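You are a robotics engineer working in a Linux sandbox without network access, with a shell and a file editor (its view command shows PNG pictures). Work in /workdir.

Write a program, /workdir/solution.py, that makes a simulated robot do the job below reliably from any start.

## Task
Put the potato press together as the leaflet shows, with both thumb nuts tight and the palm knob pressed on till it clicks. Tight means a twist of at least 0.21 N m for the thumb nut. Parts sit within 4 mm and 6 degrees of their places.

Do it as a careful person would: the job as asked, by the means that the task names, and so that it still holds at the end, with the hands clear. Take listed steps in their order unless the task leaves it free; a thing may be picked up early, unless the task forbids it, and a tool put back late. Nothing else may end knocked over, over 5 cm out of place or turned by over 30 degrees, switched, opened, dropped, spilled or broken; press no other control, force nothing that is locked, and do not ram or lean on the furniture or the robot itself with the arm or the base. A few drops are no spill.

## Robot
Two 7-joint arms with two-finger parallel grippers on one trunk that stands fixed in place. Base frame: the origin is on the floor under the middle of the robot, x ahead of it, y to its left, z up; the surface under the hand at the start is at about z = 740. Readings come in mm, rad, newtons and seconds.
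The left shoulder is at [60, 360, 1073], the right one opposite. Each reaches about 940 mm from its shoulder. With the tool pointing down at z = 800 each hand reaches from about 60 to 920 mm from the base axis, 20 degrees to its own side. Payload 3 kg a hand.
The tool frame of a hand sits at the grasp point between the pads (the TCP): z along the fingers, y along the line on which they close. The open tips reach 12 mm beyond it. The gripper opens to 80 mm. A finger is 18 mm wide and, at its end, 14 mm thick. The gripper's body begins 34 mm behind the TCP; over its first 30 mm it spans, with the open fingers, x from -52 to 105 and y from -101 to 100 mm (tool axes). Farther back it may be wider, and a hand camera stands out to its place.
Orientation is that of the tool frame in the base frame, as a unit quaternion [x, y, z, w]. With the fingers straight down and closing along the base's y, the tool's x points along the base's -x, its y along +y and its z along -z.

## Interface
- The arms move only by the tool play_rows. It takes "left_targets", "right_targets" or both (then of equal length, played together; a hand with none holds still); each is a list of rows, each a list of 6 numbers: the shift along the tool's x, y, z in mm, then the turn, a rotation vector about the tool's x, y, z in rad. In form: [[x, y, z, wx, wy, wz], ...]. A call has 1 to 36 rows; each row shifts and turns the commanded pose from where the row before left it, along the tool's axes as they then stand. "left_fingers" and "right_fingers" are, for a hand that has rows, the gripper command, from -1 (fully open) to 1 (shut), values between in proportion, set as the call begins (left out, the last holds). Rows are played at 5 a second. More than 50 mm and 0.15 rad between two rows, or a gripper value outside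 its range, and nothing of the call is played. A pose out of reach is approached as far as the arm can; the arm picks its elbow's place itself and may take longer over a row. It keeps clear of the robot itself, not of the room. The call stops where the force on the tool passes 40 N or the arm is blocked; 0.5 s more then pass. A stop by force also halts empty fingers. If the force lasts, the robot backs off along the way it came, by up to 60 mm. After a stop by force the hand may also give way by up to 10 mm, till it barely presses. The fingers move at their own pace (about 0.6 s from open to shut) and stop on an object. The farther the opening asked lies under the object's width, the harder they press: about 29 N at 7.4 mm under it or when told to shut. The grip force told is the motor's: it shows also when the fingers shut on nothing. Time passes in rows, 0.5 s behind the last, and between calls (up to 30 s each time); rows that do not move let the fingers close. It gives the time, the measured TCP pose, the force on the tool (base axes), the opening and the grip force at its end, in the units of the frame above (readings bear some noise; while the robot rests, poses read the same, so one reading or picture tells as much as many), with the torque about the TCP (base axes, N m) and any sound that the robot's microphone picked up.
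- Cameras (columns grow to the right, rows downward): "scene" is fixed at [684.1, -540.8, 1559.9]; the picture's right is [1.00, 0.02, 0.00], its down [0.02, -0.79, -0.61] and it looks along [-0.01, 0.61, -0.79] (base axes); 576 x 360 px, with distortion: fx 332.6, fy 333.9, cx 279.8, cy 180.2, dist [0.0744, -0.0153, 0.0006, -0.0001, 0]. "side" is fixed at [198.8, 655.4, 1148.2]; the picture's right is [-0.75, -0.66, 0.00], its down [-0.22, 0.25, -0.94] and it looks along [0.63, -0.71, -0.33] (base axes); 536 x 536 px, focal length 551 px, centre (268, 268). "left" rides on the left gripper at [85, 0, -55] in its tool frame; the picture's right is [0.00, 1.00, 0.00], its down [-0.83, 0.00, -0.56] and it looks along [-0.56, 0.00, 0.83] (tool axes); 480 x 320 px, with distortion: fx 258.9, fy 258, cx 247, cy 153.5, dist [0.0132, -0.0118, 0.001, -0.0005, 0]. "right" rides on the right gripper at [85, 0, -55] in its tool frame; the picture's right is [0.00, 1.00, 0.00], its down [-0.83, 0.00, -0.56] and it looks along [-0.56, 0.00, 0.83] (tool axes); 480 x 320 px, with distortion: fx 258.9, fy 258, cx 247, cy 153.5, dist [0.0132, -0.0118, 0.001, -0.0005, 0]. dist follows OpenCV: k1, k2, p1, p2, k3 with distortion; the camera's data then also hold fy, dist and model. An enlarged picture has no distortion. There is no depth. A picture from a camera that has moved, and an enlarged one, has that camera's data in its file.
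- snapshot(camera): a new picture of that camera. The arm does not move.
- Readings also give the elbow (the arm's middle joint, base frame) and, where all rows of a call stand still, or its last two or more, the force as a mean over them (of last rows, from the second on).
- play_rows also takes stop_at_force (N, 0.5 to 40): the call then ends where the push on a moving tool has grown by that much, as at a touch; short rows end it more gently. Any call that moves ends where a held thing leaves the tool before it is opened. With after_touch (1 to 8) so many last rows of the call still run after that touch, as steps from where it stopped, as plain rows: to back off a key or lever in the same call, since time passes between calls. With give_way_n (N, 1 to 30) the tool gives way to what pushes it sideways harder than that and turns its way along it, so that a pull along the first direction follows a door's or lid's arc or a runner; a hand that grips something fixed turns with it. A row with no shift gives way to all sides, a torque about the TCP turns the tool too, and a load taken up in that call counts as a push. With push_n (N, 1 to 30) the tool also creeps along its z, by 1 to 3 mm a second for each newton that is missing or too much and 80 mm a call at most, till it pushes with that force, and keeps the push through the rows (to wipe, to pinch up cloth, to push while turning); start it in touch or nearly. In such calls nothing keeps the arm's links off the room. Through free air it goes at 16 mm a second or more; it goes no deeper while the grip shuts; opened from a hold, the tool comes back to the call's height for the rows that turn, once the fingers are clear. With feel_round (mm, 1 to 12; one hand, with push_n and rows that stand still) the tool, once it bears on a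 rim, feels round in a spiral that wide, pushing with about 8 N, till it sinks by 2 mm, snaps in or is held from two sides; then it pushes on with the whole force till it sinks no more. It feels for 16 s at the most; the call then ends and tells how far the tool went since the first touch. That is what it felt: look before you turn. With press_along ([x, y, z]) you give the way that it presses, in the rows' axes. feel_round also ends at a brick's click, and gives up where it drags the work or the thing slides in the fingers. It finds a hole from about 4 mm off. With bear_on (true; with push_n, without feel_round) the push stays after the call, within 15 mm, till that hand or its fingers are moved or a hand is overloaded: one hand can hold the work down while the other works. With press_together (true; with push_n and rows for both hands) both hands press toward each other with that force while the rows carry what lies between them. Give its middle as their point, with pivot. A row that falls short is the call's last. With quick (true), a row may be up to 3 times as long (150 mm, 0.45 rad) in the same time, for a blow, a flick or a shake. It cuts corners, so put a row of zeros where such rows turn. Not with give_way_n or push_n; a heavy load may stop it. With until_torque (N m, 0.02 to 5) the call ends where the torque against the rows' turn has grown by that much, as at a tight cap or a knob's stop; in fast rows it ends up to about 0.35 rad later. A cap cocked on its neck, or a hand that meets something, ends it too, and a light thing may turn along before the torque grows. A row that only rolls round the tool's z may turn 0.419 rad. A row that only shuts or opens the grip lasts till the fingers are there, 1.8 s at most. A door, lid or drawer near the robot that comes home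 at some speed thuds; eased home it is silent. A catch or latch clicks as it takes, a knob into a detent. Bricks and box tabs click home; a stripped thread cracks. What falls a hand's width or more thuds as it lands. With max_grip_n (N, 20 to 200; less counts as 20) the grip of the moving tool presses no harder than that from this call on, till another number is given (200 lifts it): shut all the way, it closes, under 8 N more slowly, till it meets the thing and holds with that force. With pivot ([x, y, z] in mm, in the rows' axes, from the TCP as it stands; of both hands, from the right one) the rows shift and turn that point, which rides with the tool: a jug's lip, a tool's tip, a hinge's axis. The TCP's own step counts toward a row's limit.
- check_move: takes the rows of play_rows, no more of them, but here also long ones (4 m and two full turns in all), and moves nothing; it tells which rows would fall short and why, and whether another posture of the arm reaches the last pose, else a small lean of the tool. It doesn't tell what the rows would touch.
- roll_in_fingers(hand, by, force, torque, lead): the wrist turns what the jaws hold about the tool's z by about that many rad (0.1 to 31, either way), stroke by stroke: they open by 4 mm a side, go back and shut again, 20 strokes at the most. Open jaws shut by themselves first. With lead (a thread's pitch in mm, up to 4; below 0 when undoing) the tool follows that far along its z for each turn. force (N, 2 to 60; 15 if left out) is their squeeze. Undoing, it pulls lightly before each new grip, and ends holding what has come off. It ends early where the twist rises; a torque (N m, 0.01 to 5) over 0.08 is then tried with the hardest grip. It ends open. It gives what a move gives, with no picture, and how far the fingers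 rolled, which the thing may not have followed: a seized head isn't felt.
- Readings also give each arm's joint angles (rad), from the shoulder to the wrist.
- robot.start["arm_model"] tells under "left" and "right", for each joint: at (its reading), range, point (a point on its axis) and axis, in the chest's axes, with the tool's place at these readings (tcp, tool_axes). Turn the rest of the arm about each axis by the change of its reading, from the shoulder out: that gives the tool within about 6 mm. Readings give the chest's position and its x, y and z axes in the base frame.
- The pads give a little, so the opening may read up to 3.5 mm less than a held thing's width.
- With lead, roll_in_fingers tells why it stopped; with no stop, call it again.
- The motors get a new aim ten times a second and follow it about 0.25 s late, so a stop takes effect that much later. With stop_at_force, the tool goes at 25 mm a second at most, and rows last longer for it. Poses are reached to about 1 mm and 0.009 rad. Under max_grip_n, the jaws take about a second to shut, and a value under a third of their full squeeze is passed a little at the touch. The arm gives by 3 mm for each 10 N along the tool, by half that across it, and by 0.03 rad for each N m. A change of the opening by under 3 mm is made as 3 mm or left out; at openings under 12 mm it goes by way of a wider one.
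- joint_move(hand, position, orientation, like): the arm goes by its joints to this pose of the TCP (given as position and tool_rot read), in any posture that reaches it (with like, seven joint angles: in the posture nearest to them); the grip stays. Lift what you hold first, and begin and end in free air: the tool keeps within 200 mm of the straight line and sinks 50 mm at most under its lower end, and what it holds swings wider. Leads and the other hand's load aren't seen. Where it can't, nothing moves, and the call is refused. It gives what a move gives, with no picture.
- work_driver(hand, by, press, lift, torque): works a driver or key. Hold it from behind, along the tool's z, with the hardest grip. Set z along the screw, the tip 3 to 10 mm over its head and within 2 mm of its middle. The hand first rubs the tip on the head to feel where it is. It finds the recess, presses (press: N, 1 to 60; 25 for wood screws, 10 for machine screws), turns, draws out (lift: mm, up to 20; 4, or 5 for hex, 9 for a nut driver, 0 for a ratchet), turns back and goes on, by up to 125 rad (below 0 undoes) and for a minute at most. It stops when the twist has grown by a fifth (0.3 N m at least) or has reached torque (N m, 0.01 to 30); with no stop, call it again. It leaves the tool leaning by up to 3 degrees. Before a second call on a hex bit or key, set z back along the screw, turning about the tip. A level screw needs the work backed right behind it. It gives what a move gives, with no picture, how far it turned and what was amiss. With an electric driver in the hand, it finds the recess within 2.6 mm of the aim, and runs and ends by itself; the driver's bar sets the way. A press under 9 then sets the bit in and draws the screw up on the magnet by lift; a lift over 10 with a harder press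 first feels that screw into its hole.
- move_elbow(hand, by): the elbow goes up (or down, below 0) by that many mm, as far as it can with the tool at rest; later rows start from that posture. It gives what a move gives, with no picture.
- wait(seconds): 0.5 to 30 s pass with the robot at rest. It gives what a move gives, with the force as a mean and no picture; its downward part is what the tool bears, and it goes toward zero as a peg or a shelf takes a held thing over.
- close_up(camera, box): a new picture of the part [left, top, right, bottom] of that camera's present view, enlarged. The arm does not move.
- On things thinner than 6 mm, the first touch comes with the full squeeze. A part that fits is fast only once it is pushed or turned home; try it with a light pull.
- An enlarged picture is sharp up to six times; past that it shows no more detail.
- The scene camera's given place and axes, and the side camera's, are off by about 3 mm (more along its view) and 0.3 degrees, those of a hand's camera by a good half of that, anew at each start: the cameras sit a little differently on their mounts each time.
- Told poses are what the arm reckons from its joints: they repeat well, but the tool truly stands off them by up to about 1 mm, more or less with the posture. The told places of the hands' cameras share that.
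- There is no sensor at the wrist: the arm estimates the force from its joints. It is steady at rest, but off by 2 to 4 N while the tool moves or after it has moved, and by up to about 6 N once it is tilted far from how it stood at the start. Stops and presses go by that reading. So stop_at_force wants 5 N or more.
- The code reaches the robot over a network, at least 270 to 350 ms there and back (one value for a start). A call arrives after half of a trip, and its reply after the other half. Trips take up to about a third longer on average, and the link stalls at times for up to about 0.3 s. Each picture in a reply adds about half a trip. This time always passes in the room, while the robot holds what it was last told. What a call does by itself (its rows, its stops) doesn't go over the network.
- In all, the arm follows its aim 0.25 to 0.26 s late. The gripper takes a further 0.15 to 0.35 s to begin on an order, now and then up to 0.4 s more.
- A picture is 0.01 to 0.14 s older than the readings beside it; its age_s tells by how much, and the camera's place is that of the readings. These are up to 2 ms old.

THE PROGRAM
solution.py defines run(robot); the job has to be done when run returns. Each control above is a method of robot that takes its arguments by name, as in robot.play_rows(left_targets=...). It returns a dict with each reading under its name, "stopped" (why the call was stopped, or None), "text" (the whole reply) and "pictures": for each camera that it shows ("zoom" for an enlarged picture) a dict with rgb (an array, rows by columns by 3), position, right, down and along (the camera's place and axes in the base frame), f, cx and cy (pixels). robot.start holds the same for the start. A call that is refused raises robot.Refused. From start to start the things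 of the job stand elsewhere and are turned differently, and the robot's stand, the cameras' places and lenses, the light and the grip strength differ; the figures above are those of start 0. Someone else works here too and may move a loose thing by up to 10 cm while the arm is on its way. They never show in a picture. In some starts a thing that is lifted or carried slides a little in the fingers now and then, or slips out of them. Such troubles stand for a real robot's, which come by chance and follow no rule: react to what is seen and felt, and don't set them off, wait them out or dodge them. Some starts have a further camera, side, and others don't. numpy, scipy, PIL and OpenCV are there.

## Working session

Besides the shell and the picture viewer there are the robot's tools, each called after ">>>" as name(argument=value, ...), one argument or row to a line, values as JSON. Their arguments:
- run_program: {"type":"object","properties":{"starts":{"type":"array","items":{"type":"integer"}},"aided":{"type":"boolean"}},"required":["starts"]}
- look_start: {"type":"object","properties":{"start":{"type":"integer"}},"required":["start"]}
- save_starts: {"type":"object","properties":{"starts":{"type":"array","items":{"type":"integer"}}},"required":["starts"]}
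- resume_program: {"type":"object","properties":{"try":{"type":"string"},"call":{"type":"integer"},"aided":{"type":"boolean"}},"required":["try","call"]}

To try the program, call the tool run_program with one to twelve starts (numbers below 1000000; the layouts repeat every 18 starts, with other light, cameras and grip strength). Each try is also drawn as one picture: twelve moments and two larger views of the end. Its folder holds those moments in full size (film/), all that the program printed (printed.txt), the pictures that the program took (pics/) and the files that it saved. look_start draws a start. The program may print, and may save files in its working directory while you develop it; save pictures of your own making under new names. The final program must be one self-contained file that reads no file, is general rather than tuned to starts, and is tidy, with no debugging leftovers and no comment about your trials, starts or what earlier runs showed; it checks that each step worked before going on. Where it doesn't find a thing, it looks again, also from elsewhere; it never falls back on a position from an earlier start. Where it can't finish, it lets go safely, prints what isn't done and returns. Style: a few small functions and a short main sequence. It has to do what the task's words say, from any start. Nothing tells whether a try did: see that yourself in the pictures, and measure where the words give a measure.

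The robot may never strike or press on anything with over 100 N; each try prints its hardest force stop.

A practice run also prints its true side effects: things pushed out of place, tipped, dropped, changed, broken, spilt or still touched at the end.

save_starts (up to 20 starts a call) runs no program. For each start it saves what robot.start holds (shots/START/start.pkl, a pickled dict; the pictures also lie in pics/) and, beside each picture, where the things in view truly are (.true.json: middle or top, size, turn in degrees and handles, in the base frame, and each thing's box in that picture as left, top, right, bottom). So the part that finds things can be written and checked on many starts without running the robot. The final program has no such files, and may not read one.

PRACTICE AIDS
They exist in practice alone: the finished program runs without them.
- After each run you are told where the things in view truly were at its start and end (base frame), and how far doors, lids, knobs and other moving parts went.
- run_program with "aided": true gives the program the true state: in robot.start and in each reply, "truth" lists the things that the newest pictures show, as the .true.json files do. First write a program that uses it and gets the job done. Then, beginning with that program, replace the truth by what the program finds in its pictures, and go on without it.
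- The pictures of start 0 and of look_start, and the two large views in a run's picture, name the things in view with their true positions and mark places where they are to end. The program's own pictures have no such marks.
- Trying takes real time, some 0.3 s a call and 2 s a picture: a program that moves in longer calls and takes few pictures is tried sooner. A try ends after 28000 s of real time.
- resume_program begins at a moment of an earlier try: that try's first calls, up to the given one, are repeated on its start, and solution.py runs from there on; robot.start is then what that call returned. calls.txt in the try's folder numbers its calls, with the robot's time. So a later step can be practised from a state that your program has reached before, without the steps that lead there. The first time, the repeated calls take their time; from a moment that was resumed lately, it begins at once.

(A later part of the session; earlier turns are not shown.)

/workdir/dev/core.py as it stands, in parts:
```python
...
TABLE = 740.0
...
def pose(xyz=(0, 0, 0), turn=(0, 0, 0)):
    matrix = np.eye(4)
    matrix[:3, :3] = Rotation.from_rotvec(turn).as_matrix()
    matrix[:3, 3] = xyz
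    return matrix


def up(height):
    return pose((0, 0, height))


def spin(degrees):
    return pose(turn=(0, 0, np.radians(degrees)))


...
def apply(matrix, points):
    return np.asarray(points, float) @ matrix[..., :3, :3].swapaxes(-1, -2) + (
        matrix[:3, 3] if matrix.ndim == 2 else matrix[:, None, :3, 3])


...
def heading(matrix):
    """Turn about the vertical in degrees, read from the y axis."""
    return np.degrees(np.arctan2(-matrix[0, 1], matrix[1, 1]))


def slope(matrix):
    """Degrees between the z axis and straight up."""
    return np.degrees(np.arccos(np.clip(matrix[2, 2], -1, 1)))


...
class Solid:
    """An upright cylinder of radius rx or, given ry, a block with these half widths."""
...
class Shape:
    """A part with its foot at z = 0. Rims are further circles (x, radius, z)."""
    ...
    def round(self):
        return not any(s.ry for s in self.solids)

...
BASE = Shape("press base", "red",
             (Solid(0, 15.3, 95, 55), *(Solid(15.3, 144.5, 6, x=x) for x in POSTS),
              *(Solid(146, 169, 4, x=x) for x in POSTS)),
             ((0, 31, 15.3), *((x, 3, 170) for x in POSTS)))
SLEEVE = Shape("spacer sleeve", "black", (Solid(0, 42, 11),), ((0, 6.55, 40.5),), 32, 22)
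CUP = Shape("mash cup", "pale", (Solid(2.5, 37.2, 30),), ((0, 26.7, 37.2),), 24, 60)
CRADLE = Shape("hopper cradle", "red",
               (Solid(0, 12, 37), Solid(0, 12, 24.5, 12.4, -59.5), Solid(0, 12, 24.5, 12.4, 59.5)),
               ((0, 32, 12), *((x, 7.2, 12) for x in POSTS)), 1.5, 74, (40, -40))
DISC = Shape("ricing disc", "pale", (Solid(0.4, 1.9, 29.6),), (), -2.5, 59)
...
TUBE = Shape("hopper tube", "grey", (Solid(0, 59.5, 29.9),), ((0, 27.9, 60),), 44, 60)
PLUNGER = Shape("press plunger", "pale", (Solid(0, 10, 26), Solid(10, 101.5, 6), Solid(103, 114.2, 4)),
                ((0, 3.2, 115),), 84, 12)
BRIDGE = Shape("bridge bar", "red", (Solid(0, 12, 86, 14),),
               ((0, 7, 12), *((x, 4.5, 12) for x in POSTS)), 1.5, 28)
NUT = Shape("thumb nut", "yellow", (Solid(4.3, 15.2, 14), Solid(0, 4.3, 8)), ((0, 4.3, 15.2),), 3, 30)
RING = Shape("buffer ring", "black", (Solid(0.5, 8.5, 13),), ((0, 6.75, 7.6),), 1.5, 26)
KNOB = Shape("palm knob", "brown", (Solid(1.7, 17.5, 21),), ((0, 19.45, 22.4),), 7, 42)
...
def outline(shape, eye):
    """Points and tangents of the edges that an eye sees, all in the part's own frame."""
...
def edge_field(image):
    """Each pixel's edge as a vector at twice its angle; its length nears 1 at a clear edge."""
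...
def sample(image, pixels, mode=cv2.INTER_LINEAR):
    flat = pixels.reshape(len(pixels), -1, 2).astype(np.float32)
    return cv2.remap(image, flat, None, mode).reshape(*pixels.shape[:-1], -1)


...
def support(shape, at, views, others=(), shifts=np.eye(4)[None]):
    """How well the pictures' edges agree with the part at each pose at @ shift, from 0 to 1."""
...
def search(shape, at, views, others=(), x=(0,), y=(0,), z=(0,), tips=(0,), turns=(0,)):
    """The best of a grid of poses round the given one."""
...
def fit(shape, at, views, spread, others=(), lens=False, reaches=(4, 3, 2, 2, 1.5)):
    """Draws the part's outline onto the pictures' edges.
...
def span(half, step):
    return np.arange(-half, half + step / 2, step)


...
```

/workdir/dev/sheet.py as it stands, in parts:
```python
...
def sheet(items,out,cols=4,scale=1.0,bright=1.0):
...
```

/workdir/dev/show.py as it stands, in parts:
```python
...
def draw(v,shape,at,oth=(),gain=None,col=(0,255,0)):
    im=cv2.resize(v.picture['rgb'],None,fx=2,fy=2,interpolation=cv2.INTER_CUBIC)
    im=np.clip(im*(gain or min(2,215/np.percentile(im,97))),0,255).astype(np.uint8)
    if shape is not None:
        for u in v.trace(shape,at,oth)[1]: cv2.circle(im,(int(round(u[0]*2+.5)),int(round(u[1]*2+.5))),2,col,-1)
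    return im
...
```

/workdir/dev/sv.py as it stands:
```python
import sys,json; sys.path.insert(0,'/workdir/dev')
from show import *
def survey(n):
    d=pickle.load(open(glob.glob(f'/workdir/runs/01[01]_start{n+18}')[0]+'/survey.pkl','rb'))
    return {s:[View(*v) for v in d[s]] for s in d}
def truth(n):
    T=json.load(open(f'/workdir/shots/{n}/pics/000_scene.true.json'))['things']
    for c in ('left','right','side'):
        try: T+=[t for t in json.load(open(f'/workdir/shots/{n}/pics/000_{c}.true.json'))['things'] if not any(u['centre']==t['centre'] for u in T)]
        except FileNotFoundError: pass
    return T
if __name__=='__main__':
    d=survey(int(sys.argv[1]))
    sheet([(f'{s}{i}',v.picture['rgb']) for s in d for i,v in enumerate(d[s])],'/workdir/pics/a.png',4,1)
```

View /workdir/pics/a.png

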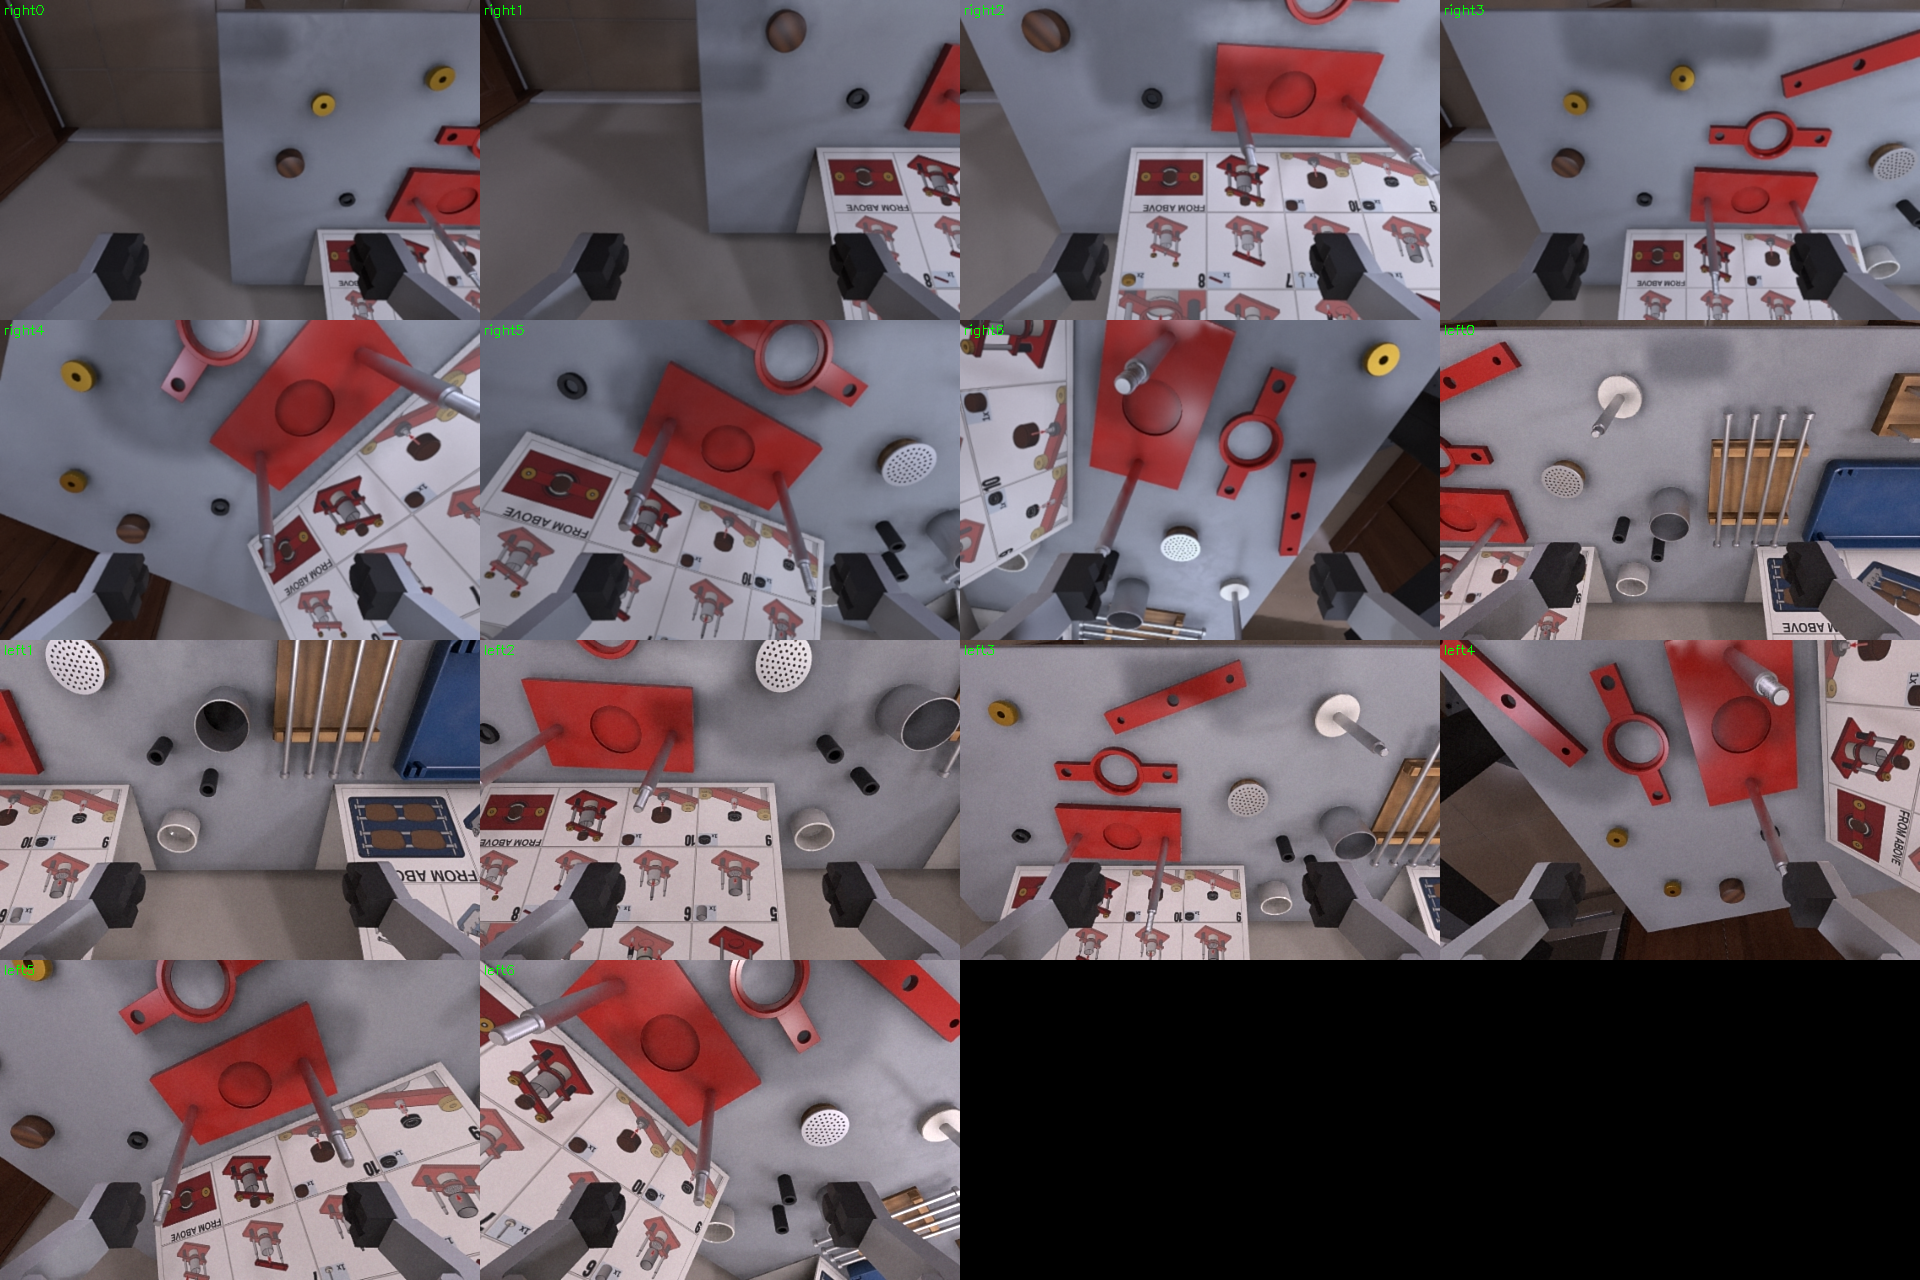

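```bash
cd /workdir; cat > dev/det.py <<'EOF'
import sys,time; sys.path.insert(0,'/workdir/dev')
from sv import *
from scipy.ndimage import maximum_filter
CELL=1.5
GRID=np.dstack(np.meshgrid(np.arange(470,1000,CELL),np.arange(-420,540,CELL)))
def plan_field(views,height):
    grid=np.dstack([GRID,np.full(GRID.shape[:2],TABLE+height)])
    total,count=0,0
    for view in views:
        pixels=view.pixels(grid)
        seen=((pixels>2)&(pixels<np.array(view.rgb.shape[1::-1])-3)).all(2)[...,None]
        total,count=total+edge_field(sample(view.rgb,pixels))*seen,count+seen
    return (total/(count+0.5)).astype(np.float32)
def candidates(shape,rest,face,views,number=5,turns=None):
    field=plan_field(views,face)
    points,tangents=outline(shape,apply(inv(rest),(0,0,1e4)))
    points,tangents=apply(rest,points),tangents@rest[:3,:3].T
    level=np.abs(points[:,2]-face)<2
    points,tangents=points[level],tangents[level]
    half=int(norm(points[:,:2],axis=1).max()/CELL)+2
    maps=[]
    turns=turns if turns is not None else (0,) if shape.round else range(0,180,2)
    for turn in turns:
        cells=np.round(apply(spin(turn),points)[:,1::-1]/CELL).astype(int)+half
        t=apply(spin(turn),tangents)
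        kernel=np.zeros((2*half+1,2*half+1,2),np.float32)
        np.add.at(kernel,tuple(cells.T),np.c_[t[:,1]**2-t[:,0]**2,-2*t[:,0]*t[:,1]]/len(points))
        maps.append(sum(cv2.filter2D(field[...,k],-1,kernel[...,k],borderType=cv2.BORDER_CONSTANT) for k in (0,1)))
    best,which=np.max(maps,0),np.argmax(maps,0)
    peaks=np.argwhere(best==maximum_filter(best,15))
    peaks=sorted(map(tuple,peaks),key=lambda c:-best[c])[:number]
    return [(best[c],pose((*GRID[c],TABLE))@spin(turns[which[c]])@rest) for c in peaks]
FACES={BASE:15.3,SLEEVE:41.5,CUP:37.2,CRADLE:12,DISC:21.9,TUBE:60,PLUNGER:10,BRIDGE:12,NUT:15.2,RING:8.3,KNOB:22.4}
if __name__=='__main__':
  for n in map(int,sys.argv[1:]):
    d=survey(n); T=truth(n); t0=time.time()
    line=f'{n}: '
    for side in d:
        c=candidates(BASE,np.eye(4),15.3,d[side][:4],3)
        t=next(t for t in T if t['name']==BASE.name)
        line+=f"[{side} {c[0][0]:.2f}/{c[1][0]:.2f} err {norm(c[0][1][:2,3]-t['centre'][:2]):.1f}] "
        vs=d[side]
        at,lens=fit(BASE,c[0][1],vs,(5,5,0.01,1e-4,1e-4,0.1),lens=True,reaches=(8,6,4,3,2,2,1.5))
        line+=f"{(at[:2,3]-t['centre'][:2]).round(1)} {lens[:3,3].round(1)} {support(BASE,at,vs)[0]:.2f} "
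    print(line)
    vs=d['left']+d['right']; line='   '
    for shape,face in FACES.items():
        if shape is BASE: continue
        c=candidates(shape,up(20 if shape is DISC else 0),face,vs,4)
        s=''
        for sc,at in c:
            ok=min(norm(at[:2,3]-t['centre'][:2]) for t in T if t['name']==shape.name)<4
            at=fit(shape,at,vs,(3,3,0.01,1e-4,1e-4,0.05),reaches=(2,1.5))[0]
            s+=f" {'*' if ok else ''}{sc*100:.0f}/{support(shape,at,vs)[0]*100:.0f}"
        line+=shape.name.split()[-1]+s+'; '
    print(line,f'{time.time()-t0:.0f}s')
EOF
(python3 dev/det.py 0 1 2 3 4 5 6 7 8 > /tmp/a.txt & python3 dev/det.py 9 10 11 12 13 14 15 16 17 > /tmp/b.txt; wait); cat /tmp/a.txt /tmp/b.txt
```

```text
0: [right 0.65/0.36 err 3.5] [ 0.8 -0.8] [-1.2 -2.6  2.7] 0.70 [left 0.64/0.34 err 4.0] [-1.   0.1] [ 1.2  2.1 -1.1] 0.72 
   sleeve *63/83 *56/80 35/29 34/20; cup *60/55 34/40 28/28 27/22; cradle *73/82 29/24 29/26 23/26; disc *81/88 68/69 58/56 39/42; tube *58/71 24/22 20/15 20/10; plunger *49/65 48/18 47/21 38/10; bar *82/92 43/51 41/39 41/40; nut *84/87 *77/84 51/49 42/39; ring 59/53 58/52 *55/66 48/51; knob *81/79 47/47 36/32 34/27;  11s
1: [right 0.66/0.26 err 3.4] [0.4 0.5] [-0.7 -0.2 -1.8] 0.69 [left 0.62/0.27 err 1.5] [0.4 0.1] [-0.4  0.   3.3] 0.72 
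   sleeve *79/88 *70/80 37/29 35/21; cup *74/77 34/34 28/21 23/30; cradle *75/83 30/24 29/30 24/21; disc *83/93 68/69 62/61 38/37; tube *62/71 29/25 23/20 23/20; plunger *59/65 48/15 42/16 42/22; bar *81/92 44/44 40/30 39/52; nut *85/87 *81/85 48/47 43/38; ring 61/54 61/54 55/59 50/56; knob *74/75 44/45 40/31 39/27;  11s
2: [right 0.65/0.30 err 1.5] [ 0.4 -0.7] [-0.   2.1 -2.6] 0.67 [left 0.56/0.32 err 4.2] [ 1.2 -0.6] [-0.3  0.9  5.3] 0.72 
   sleeve *68/86 *60/76 39/24 33/21; cup *81/73 34/36 31/32 29/22; cradle *73/81 31/29 29/23 21/19; disc *83/95 70/68 61/58 51/53; tube *57/71 24/21 24/22 22/12; plunger 49/18 44/47 38/20 37/9; bar *81/90 41/44 41/36 39/43; nut *84/86 *73/80 40/36 40/37; ring 61/53 59/53 *58/74 57/60; knob *80/81 47/47 44/28 35/35;  10s
3: [right 0.64/0.29 err 5.0] [ 0.1 -0.3] [-0.3 -1.1  0.5] 0.69 [left 0.64/0.30 err 3.2] [ 0.7 -0.1] [-0.2 -0.4  1.7] 0.72 
   sleeve *70/84 *58/62 41/30 32/16; cup *84/78 30/26 27/21 26/36; cradle *74/83 31/25 28/28 25/23; disc *75/84 66/68 60/58 48/48; tube *67/76 28/21 23/20 21/9; plunger *59/51 47/12 46/21 36/10; bar *81/92 44/42 40/36 39/32; nut *85/88 *68/81 41/35 41/38; ring *66/77 60/55 60/54 56/60; knob *75/82 45/49 41/31 37/28;  11s
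4: [right 0.62/0.31 err 0.7] [-1.6 -0. ] [-0.8  0.1 -2. ] 0.73 [left 0.63/0.27 err 2.2] [ 0.4 -0.5] [ 0.4 -0.1 -4.1] 0.70 
   sleeve *76/86 *70/81 35/26 34/27; cup *58/66 41/40 37/28 30/23; cradle *75/82 28/28 28/22 21/20; disc *83/85 61/61 58/55 38/36; tube *63/72 27/25 21/10 20/18; plunger *55/58 51/19 39/20 37/10; bar *82/87 47/46 39/38 39/36; nut *68/80 *60/80 51/46 48/44; ring 60/49 *58/73 58/53 46/38; knob *77/83 42/48 40/22 34/23;  11s
5: [right 0.60/0.31 err 4.3] [ 0.4 -0.7] [ 1.  -1.3  1.7] 0.71 [left 0.65/0.27 err 1.6] [0.2 0.7] [-0.1  0.  -0.1] 0.75 
   sleeve *68/78 *53/62 34/27 33/23; cup *78/77 27/28 27/21 27/19; cradle *72/80 29/23 28/24 24/22; disc *84/92 57/55 56/52 49/55; tube *58/75 26/20 25/24 21/15; plunger *62/51 49/26 44/20 40/9; bar *82/91 43/41 42/43 41/42; nut *76/81 *67/75 42/36 40/49; ring *62/74 60/53 54/50 50/51; knob *78/79 43/29 37/38 36/31;  12s
6: [right 0.67/0.31 err 3.0] [ 0.2 -0.2] [-0.  -0.5 -1.4] 0.71 [left 0.64/0.31 err 1.8] [ 0.4 -0.5] [ 0.2  0.2 -1.9] 0.70 
   sleeve *74/84 *66/78 37/25 36/29; cup *62/69 28/38 28/25 26/20; cradle *75/84 30/30 30/29 29/25; disc *80/87 66/65 59/57 37/40; tube *66/71 23/9 23/18 22/11; plunger *61/65 46/14 41/9 39/19; bar *81/93 44/42 42/37 42/37; nut *79/86 *61/81 45/39 44/38; ring *64/77 60/54 59/54 47/49; knob *74/80 44/43 35/23 34/27;  12s
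7: [right 0.63/0.34 err 1.8] [-1.   0.1] [ 0.1  0.3 -2.4] 0.69 [left 0.66/0.37 err 3.0] [-0.2  0.3] [-0.1 -0.  -1. ] 0.69 
   sleeve *77/90 *74/87 42/26 36/29; cup *81/72 29/23 29/37 24/31; cradle *75/82 31/25 29/26 22/26; disc 64/63 *63/82 62/60 54/55; tube *52/76 26/19 26/25 21/9; plunger 50/17 *49/59 46/24 41/10; bar *83/93 48/39 43/43 42/37; nut *82/87 *79/83 47/41 47/39; ring *62/73 62/55 59/53 52/56; knob *74/81 48/32 43/45 35/22;  12s
8: [right 0.68/0.26 err 1.5] [1.  0.7] [ 0.5 -0.1  0.8] 0.72 [left 0.65/0.29 err 3.0] [-0.1 -0.1] [-1.8  0.8 -2.3] 0.73 
   sleeve *76/86 *74/87 33/26 32/19; cup *69/75 32/32 29/32 28/22; cradle *74/83 31/30 30/24 22/22; disc *83/94 66/62 62/61 41/41; tube *47/76 24/21 21/14 21/17; plunger *55/59 48/20 47/18 39/13; bar *80/93 42/40 41/35 39/37; nut *77/82 *75/83 44/40 43/40; ring *62/78 59/56 59/53 47/38; knob *80/79 43/44 37/33 34/29;  12s
9: [right 0.65/0.28 err 2.5] [ 1.2 -0.1] [-0.5 -1.1 -0.3] 0.70 [left 0.62/0.24 err 1.1] [ 0.1 -0.9] [ 1.1  0.5 -4.2] 0.71 
   sleeve *69/85 *62/78 40/32 38/21; cup *75/71 30/28 27/20 26/31; cradle *74/82 31/29 29/24 29/29; disc *78/85 70/72 61/58 44/44; tube *52/66 27/24 26/6 22/15; plunger *56/60 49/21 47/18 37/13; bar *81/91 44/34 43/40 40/40; nut *79/83 *67/80 52/43 51/49; ring 59/54 *59/70 57/52 47/54; knob *81/81 45/52 41/30 35/31;  11s
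10: [right 0.63/0.27 err 2.7] [ 1.1 -1.2] [-2.1  0.5  3. ] 0.73 [left 0.66/0.25 err 1.4] [ 0.8 -0.1] [-0.8  1.7  0. ] 0.72 
   sleeve *76/89 *49/84 39/32 38/25; cup *80/76 27/21 25/19 24/24; cradle *73/84 30/26 29/29 23/21; disc *80/88 60/60 58/57 49/49; tube *57/71 27/16 26/24 23/10; plunger *63/61 45/17 41/13 41/21; bar *78/92 41/46 40/31 39/57; nut *76/82 *53/69 43/40 39/35; ring 61/55 *60/76 59/54 51/37; knob *80/79 44/31 38/45 37/24;  11s
11: [right 0.63/0.33 err 4.1] [1.  1.1] [-1.2  1.7  0.2] 0.73 [left 0.63/0.30 err 4.0] [0.5 0.6] [-0.6  1.7 -3.6] 0.72 
   sleeve *77/88 *75/88 36/27 35/27; cup *83/78 32/39 31/23 28/28; cradle *74/82 31/33 29/24 29/24; disc *85/96 70/70 60/55 50/52; tube *55/71 27/24 25/19 23/-1; plunger *56/65 48/18 47/23 37/11; bar *83/93 43/44 40/36 40/32; nut *84/87 *82/88 45/40 44/38; ring *66/76 61/55 61/55 53/54; knob *76/80 47/47 44/33 37/29;  10s
12: [right 0.67/0.24 err 2.8] [0.6 0.7] [-0.1  0.2  0.6] 0.71 [left 0.64/0.26 err 2.1] [0.4 0.2] [-1.3 -1.2 -0.3] 0.69 
   sleeve *72/83 *71/87 40/25 35/22; cup *82/76 31/38 27/21 25/30; cradle *72/82 33/26 30/25 28/23; disc *84/95 64/63 60/59 48/47; tube *58/71 24/17 22/11 21/17; plunger 51/20 46/18 45/49 40/15; bar *82/93 51/50 43/40 43/43; nut *79/83 *75/83 45/43 42/52; ring *59/73 58/56 58/52 52/56; knob *82/83 41/46 40/28 37/31;  11s
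13: [right 0.65/0.29 err 1.6] [ 0.5 -0. ] [-1.   1.2  0.4] 0.71 [left 0.64/0.23 err 2.0] [-0.3  1. ] [-0.8  0.8 -2.6] 0.73 
   sleeve *70/81 *65/69 40/26 37/32; cup *83/78 29/30 28/28 27/20; cradle *74/83 32/25 31/26 26/22; disc *85/95 60/57 59/58 49/49; tube *56/74 25/24 21/10 20/9; plunger *63/63 49/21 48/20 38/11; bar *84/93 43/40 42/40 42/45; nut *80/84 *79/86 44/40 42/40; ring *62/78 61/56 59/55 48/54; knob *75/81 45/31 38/29 37/37;  11s
14: [right 0.64/0.34 err 0.7] [-0.4  1.4] [ 1.4 -1.4 -1.3] 0.69 [left 0.57/0.28 err 3.5] [-0.7 -0.2] [-0.2 -0.7 -6.7] 0.69 
   sleeve *77/87 *73/88 35/24 33/27; cup *60/67 32/34 31/41 27/21; cradle *76/82 29/23 29/32 26/22; disc *84/93 70/68 60/58 41/45; tube *65/68 25/20 22/10 22/11; plunger *59/55 48/18 47/20 35/12; bar *80/91 45/40 43/38 39/33; nut *80/86 *78/82 51/45 51/47; ring *64/72 59/53 56/52 46/37; knob *80/80 49/49 35/27 35/30;  12s
15: [right 0.67/0.37 err 2.5] [-0.4  0.1] [ 1.  -0.4 -1.8] 0.73 [left 0.63/0.35 err 1.6] [-0.2 -0.1] [-0.4  1.9 -0.5] 0.70 
   sleeve *77/91 *77/90 38/24 37/29; cup *78/73 33/42 29/21 26/24; cradle *76/83 32/26 30/25 23/24; disc *74/84 68/67 60/59 43/45; tube *55/72 25/23 24/16 23/6; plunger *50/59 50/18 39/12 38/23; bar *84/94 48/42 44/48 40/33; nut *71/84 *68/83 50/48 47/44; ring *64/80 60/55 60/55 46/39; knob *78/76 53/51 38/26 36/31;  12s
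16: [right 0.65/0.30 err 4.0] [0.4 0.2] [-0.2 -0.8  1.6] 0.73 [left 0.64/0.28 err 2.5] [ 0.9 -1. ] [0.3 1.6 1.5] 0.72 
   sleeve *79/87 *70/88 33/25 32/24; cup *76/82 29/21 28/24 24/30; cradle *75/83 31/27 29/23 22/19; disc *80/85 68/70 63/60 44/43; tube *50/70 24/21 23/3 20/21; plunger *60/63 45/16 36/10 35/6; bar *84/93 43/42 41/40 39/33; nut *83/88 *69/84 45/39 44/40; ring *62/76 59/53 59/52 53/56; knob *52/76 44/30 44/45 38/23;  11s
17: [right 0.64/0.33 err 2.2] [-0.1 -1.8] [-0.3 -0.9 -0.4] 0.72 [left 0.63/0.36 err 0.7] [-0.7 -0.6] [-0.   0.1 -1.8] 0.69 
   sleeve *64/73 *59/80 36/29 36/26; cup *78/73 34/40 28/21 26/25; cradle *74/82 30/24 28/20 26/24; disc *85/93 67/66 59/57 54/58; tube *65/72 26/24 23/10 21/15; plunger *58/47 49/17 49/17 40/10; bar *80/93 45/41 42/45 41/46; nut *80/84 *74/76 43/42 42/42; ring 62/72 61/56 58/53 50/52; knob *79/83 49/30 42/44 37/34;  12s
```

```bash
cd /workdir; cat > dev/tmp.py <<'EOF'
import sys; sys.path.insert(0,'/workdir/dev')
from det import *
out=[]
LEAF=Shape("leaflet", "pale", (Solid(-2, 0, 215, 166, y=166),))
rest=up(1.5)@pose(turn=(np.radians(53),0,0))
for n in (0,1,4,7,12,16):
    d=survey(n); vs=d['left']+d['right']
    c=candidates(LEAF,rest,1.5,vs,4,range(-180,0,2))
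    s=''; best=(0,)
    for sc,at in c:
        at=search(LEAF,at,vs,x=span(30,3),turns=(0,))
        at=fit(LEAF,at,vs,(10,3,3,0.02,0.02,0.02),reaches=(6,4,3,2))[0]
        su=support(LEAF,at,vs)[0]
        s+=f" {sc:.2f}/{su:.2f} {apply(at,(0,166,0)).round()} {heading(at):.1f} {slope(at):.1f};"
        if su>best[0]: best=su,at
    print(n,s)
    out+=[(str(n),draw(v,LEAF,best[1])) for v in (vs[2],vs[9])]
    if n in (0,7):
        g=np.dstack([*np.meshgrid(np.arange(400,1120,1.5),np.arange(-500,580,1.5))]); g=np.dstack([g,np.full(g.shape[:2],740.)])
        ims=[sample(v.rgb,v.pixels(g)) for v in (vs[7],vs[8],vs[0],vs[1])]
        im=np.hstack(ims).astype(np.uint8).copy()
        for k in range(4):
            for x in (500,1000,1050): cv2.line(im,(k*480+int((x-400)/1.5),0),(k*480+int((x-400)/1.5),720),(0,255,0),1)
        cv2.line(im,(0,int(100/1.5)),(1920,int(100/1.5)),(0,255,0),1)
        cv2.imwrite(f'/workdir/pics/b{n}.png',im[...,::-1])
sheet(out,'/workdir/pics/a.png',4,1)
a=np.vstack([cv2.imread(f'/workdir/pics/b{n}.png') for n in (0,7)]); cv2.imwrite('/workdir/pics/b.png',cv2.resize(a,None,fx=.7,fy=.7))
EOF
python3 dev/tmp.py
```

```text
0  0.83/0.22 [ 585. -160.  875.] -89.4 53.1; 0.83/0.31 [585. -87. 875.] -89.6 53.1; 0.80/0.33 [585. -22. 874.] -89.6 52.5; 0.79/0.31 [585.   9. 874.] -89.4 52.6;
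1  0.80/0.33 [587. -63. 875.] -89.3 52.8; 0.79/0.33 [587. -29. 874.] -89.7 52.5; 0.79/0.32 [586.   4. 875.] -89.7 52.8; 0.79/0.31 [585. 234. 874.] -90.2 52.8;
4  0.85/0.26 [587. -89. 873.] -90.8 53.3; 0.85/0.31 [587. -34. 875.] -91.1 53.4; 0.78/0.28 [586. 171. 877.] -90.3 53.7; 0.76/0.31 [588. 221. 875.] -89.9 53.2;
7  0.83/0.36 [585. 138. 874.] -89.9 53.2; 0.83/0.34 [587.  88. 873.] -90.1 52.8; 0.83/0.36 [587.  16. 875.] -89.3 52.8; 0.83/0.35 [588.  21. 873.] -89.7 52.3;
12  0.83/0.30 [587.  12. 874.] -89.7 52.8; 0.83/0.31 [586. -73. 874.] -90.1 53.0; 0.83/0.34 [587. -95. 874.] -90.4 52.9; 0.82/0.32 [ 585. -127.  875.] -90.2 53.4;
16  0.84/0.32 [ 585. -100.  875.] -90.1 52.7; 0.83/0.26 [ 585. -170.  875.] -89.7 52.9; 0.83/0.37 [585.  19. 874.] -89.9 52.6; 0.83/0.37 [585.  19. 874.] -89.9 52.6;
```

View /workdir/pics/b.png

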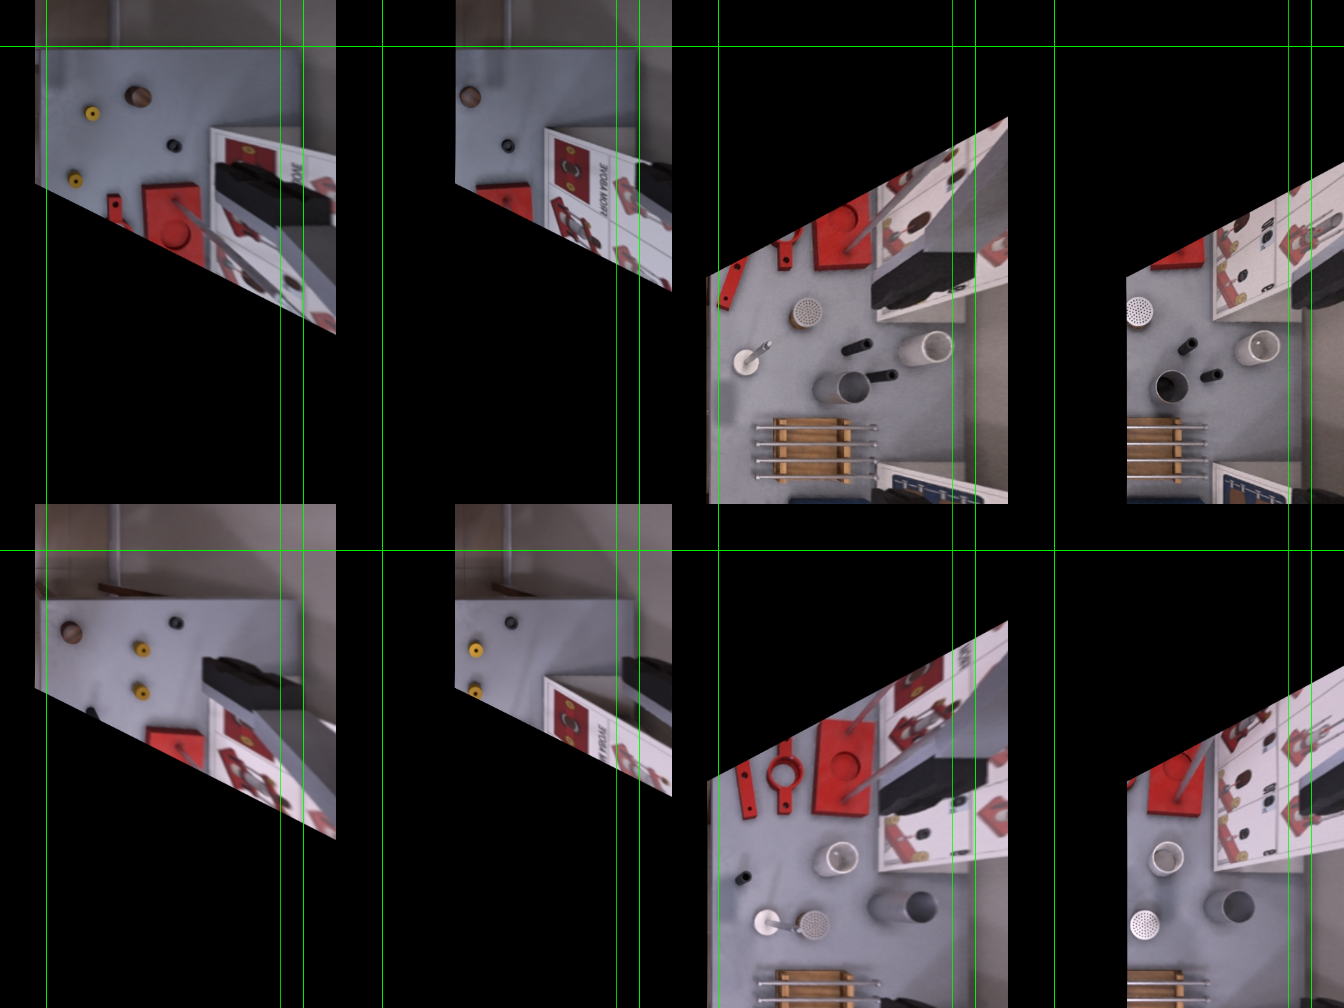

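```bash
cd /workdir; sed -i 's/maximum_filter(best,15)/maximum_filter(best,max(15,half))/' dev/det.py; cat > dev/tmp.py <<'EOF'
import sys; sys.path.insert(0,'/workdir/dev')
from det import *
out=[]
for W in (205,210,215):
  LEAF=Shape("leaflet", "pale", (Solid(-1, 0, W, 159, y=159),))
  rest=up(1.5)@pose(turn=(np.radians(57),0,0))
  for n in (0,1,4,7,12,16):
    d=survey(n); vs=d['left']+d['right']
    c=candidates(LEAF,rest,1.5,vs,6,range(-180,0,2))
    s=''; best=(0,)
    for sc,at in c:
        at=search(LEAF,at,vs,x=span(30,3),turns=(0,))
        at=fit(LEAF,at,vs,(10,3,3,0.05,0.02,0.02),reaches=(8,6,4,3,2))[0]
        su=support(LEAF,at,vs)[0]
        if su>0.37: s+=f" {sc:.2f}/{su:.2f} {apply(at,(0,159,0)).round()} {at[:3,3].round()} {heading(at):.1f} {slope(at):.1f};"
        if su>best[0]: best=su,at
    print(W,n,s)
    if W==210: out+=[(str(n),draw(v,LEAF,best[1])) for v in (vs[2],vs[9])]
sheet(out[:8],'/workdir/pics/a.png',4,1)
EOF
python3 dev/tmp.py
```

```text
205 0  0.60/0.64 [915. -25. 883.] [838. -27. 743.] -88.5 61.3; 0.56/0.39 [ 686. -476.  880.] [ 686. -394.  744.] -179.9 59.0; 0.46/0.37 [799. 401. 873.] [800. 488. 740.] 179.7 56.9;
205 1  0.73/0.80 [914. -25. 884.] [834. -23. 747.] -91.5 60.0; 0.72/0.65 [ 689. -481.  873.] [ 688. -392.  741.] -179.7 56.1; 0.51/0.39 [784. 407. 878.] [786. 493. 744.] 178.4 57.5;
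205 4  0.75/0.78 [916.  65. 880.] [836.  62. 742.] -88.2 60.1; 0.74/0.53 [ 698. -379.  872.] [ 698. -293.  739.] -179.8 57.0;
205 7  0.84/0.37 [573. 122. 874.] [486. 121. 741.] -89.7 57.0; 0.72/0.74 [921.  71. 882.] [839.  71. 745.] -89.7 59.3; 0.72/0.55 [ 699. -386.  868.] [ 698. -295.  738.] -179.5 54.8;
205 12  0.75/0.63 [ 688. -474.  877.] [ 688. -392.  740.] -179.9 59.2; 0.71/0.70 [935. -39. 875.] [842. -37. 746.] -91.1 54.1;
205 16  0.79/0.81 [907.   6. 884.] [826.   6. 747.] -89.9 59.4; 0.74/0.66 [ 691. -475.  876.] [ 691. -392.  741.] 180.0 58.3;
210 0  0.60/0.79 [916. -21. 881.] [837. -21. 742.] -89.7 60.5; 0.56/0.41 [ 691. -476.  881.] [ 691. -394.  744.] -179.7 59.1;
210 1  0.71/0.62 [ 696. -477.  875.] [ 696. -392.  741.] -179.7 57.7; 0.71/0.88 [913. -20. 885.] [834. -18. 747.] -91.6 60.1; 0.50/0.39 [788. 407. 877.] [790. 493. 743.] 178.1 57.3;
210 4  0.74/0.53 [ 698. -379.  873.] [ 698. -293.  739.] -179.8 57.2; 0.74/0.88 [914.  60. 881.] [836.  57. 743.] -88.0 60.3;
210 7  0.72/0.56 [ 706. -380.  872.] [ 705. -295.  738.] -179.6 57.4; 0.71/0.83 [920.  76. 882.] [839.  76. 745.] -89.9 59.4;
210 12  0.74/0.69 [ 692. -479.  873.] [ 692. -392.  740.] -179.9 56.8; 0.71/0.90 [921. -42. 884.] [842. -41. 746.] -90.7 60.1;
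210 16  0.78/0.83 [908.   9. 883.] [826.   9. 747.] -90.1 58.7; 0.73/0.66 [ 692. -479.  874.] [ 692. -392.  741.] 179.9 56.6; 0.61/0.38 [791. 403. 876.] [792. 489. 743.] 179.3 57.2;
215 0  0.58/0.58 [922. -25. 879.] [842. -27. 742.] -88.6 59.5; 0.56/0.49 [ 703. -481.  877.] [ 703. -394.  744.] -179.9 57.0; 0.46/0.39 [801. 402. 875.] [800. 488. 742.] -179.7 57.1;
215 1  0.71/0.64 [ 702. -482.  872.] [ 702. -392.  741.] -179.8 55.3; 0.70/0.71 [919. -15. 880.] [837. -14. 743.] -90.6 59.3; 0.50/0.37 [792. 406. 877.] [795. 493. 743.] 178.0 56.9;
215 4  0.85/0.38 [572. -89. 874.] [487. -88. 740.] -90.7 57.7; 0.73/0.53 [ 698. -378.  873.] [ 697. -293.  739.] -179.8 57.5; 0.73/0.76 [921.  54. 876.] [838.  53. 740.] -89.0 58.5;
215 7  0.71/0.55 [ 699. -380.  872.] [ 699. -295.  738.] -179.7 57.4; 0.70/0.72 [923.  81. 879.] [841.  80. 743.] -89.3 58.7;
215 12  0.73/0.67 [ 707. -483.  871.] [ 707. -392.  740.] -179.9 55.4; 0.69/0.71 [924. -47. 882.] [843. -46. 745.] -91.1 59.4;
215 16  0.77/0.71 [909.  17. 882.] [827.  16. 745.] -89.4 59.2; 0.73/0.66 [ 705. -482.  872.] [ 705. -392.  741.] 180.0 55.2; 0.59/0.39 [796. 403. 876.] [797. 489. 743.] 179.1 57.2;
```

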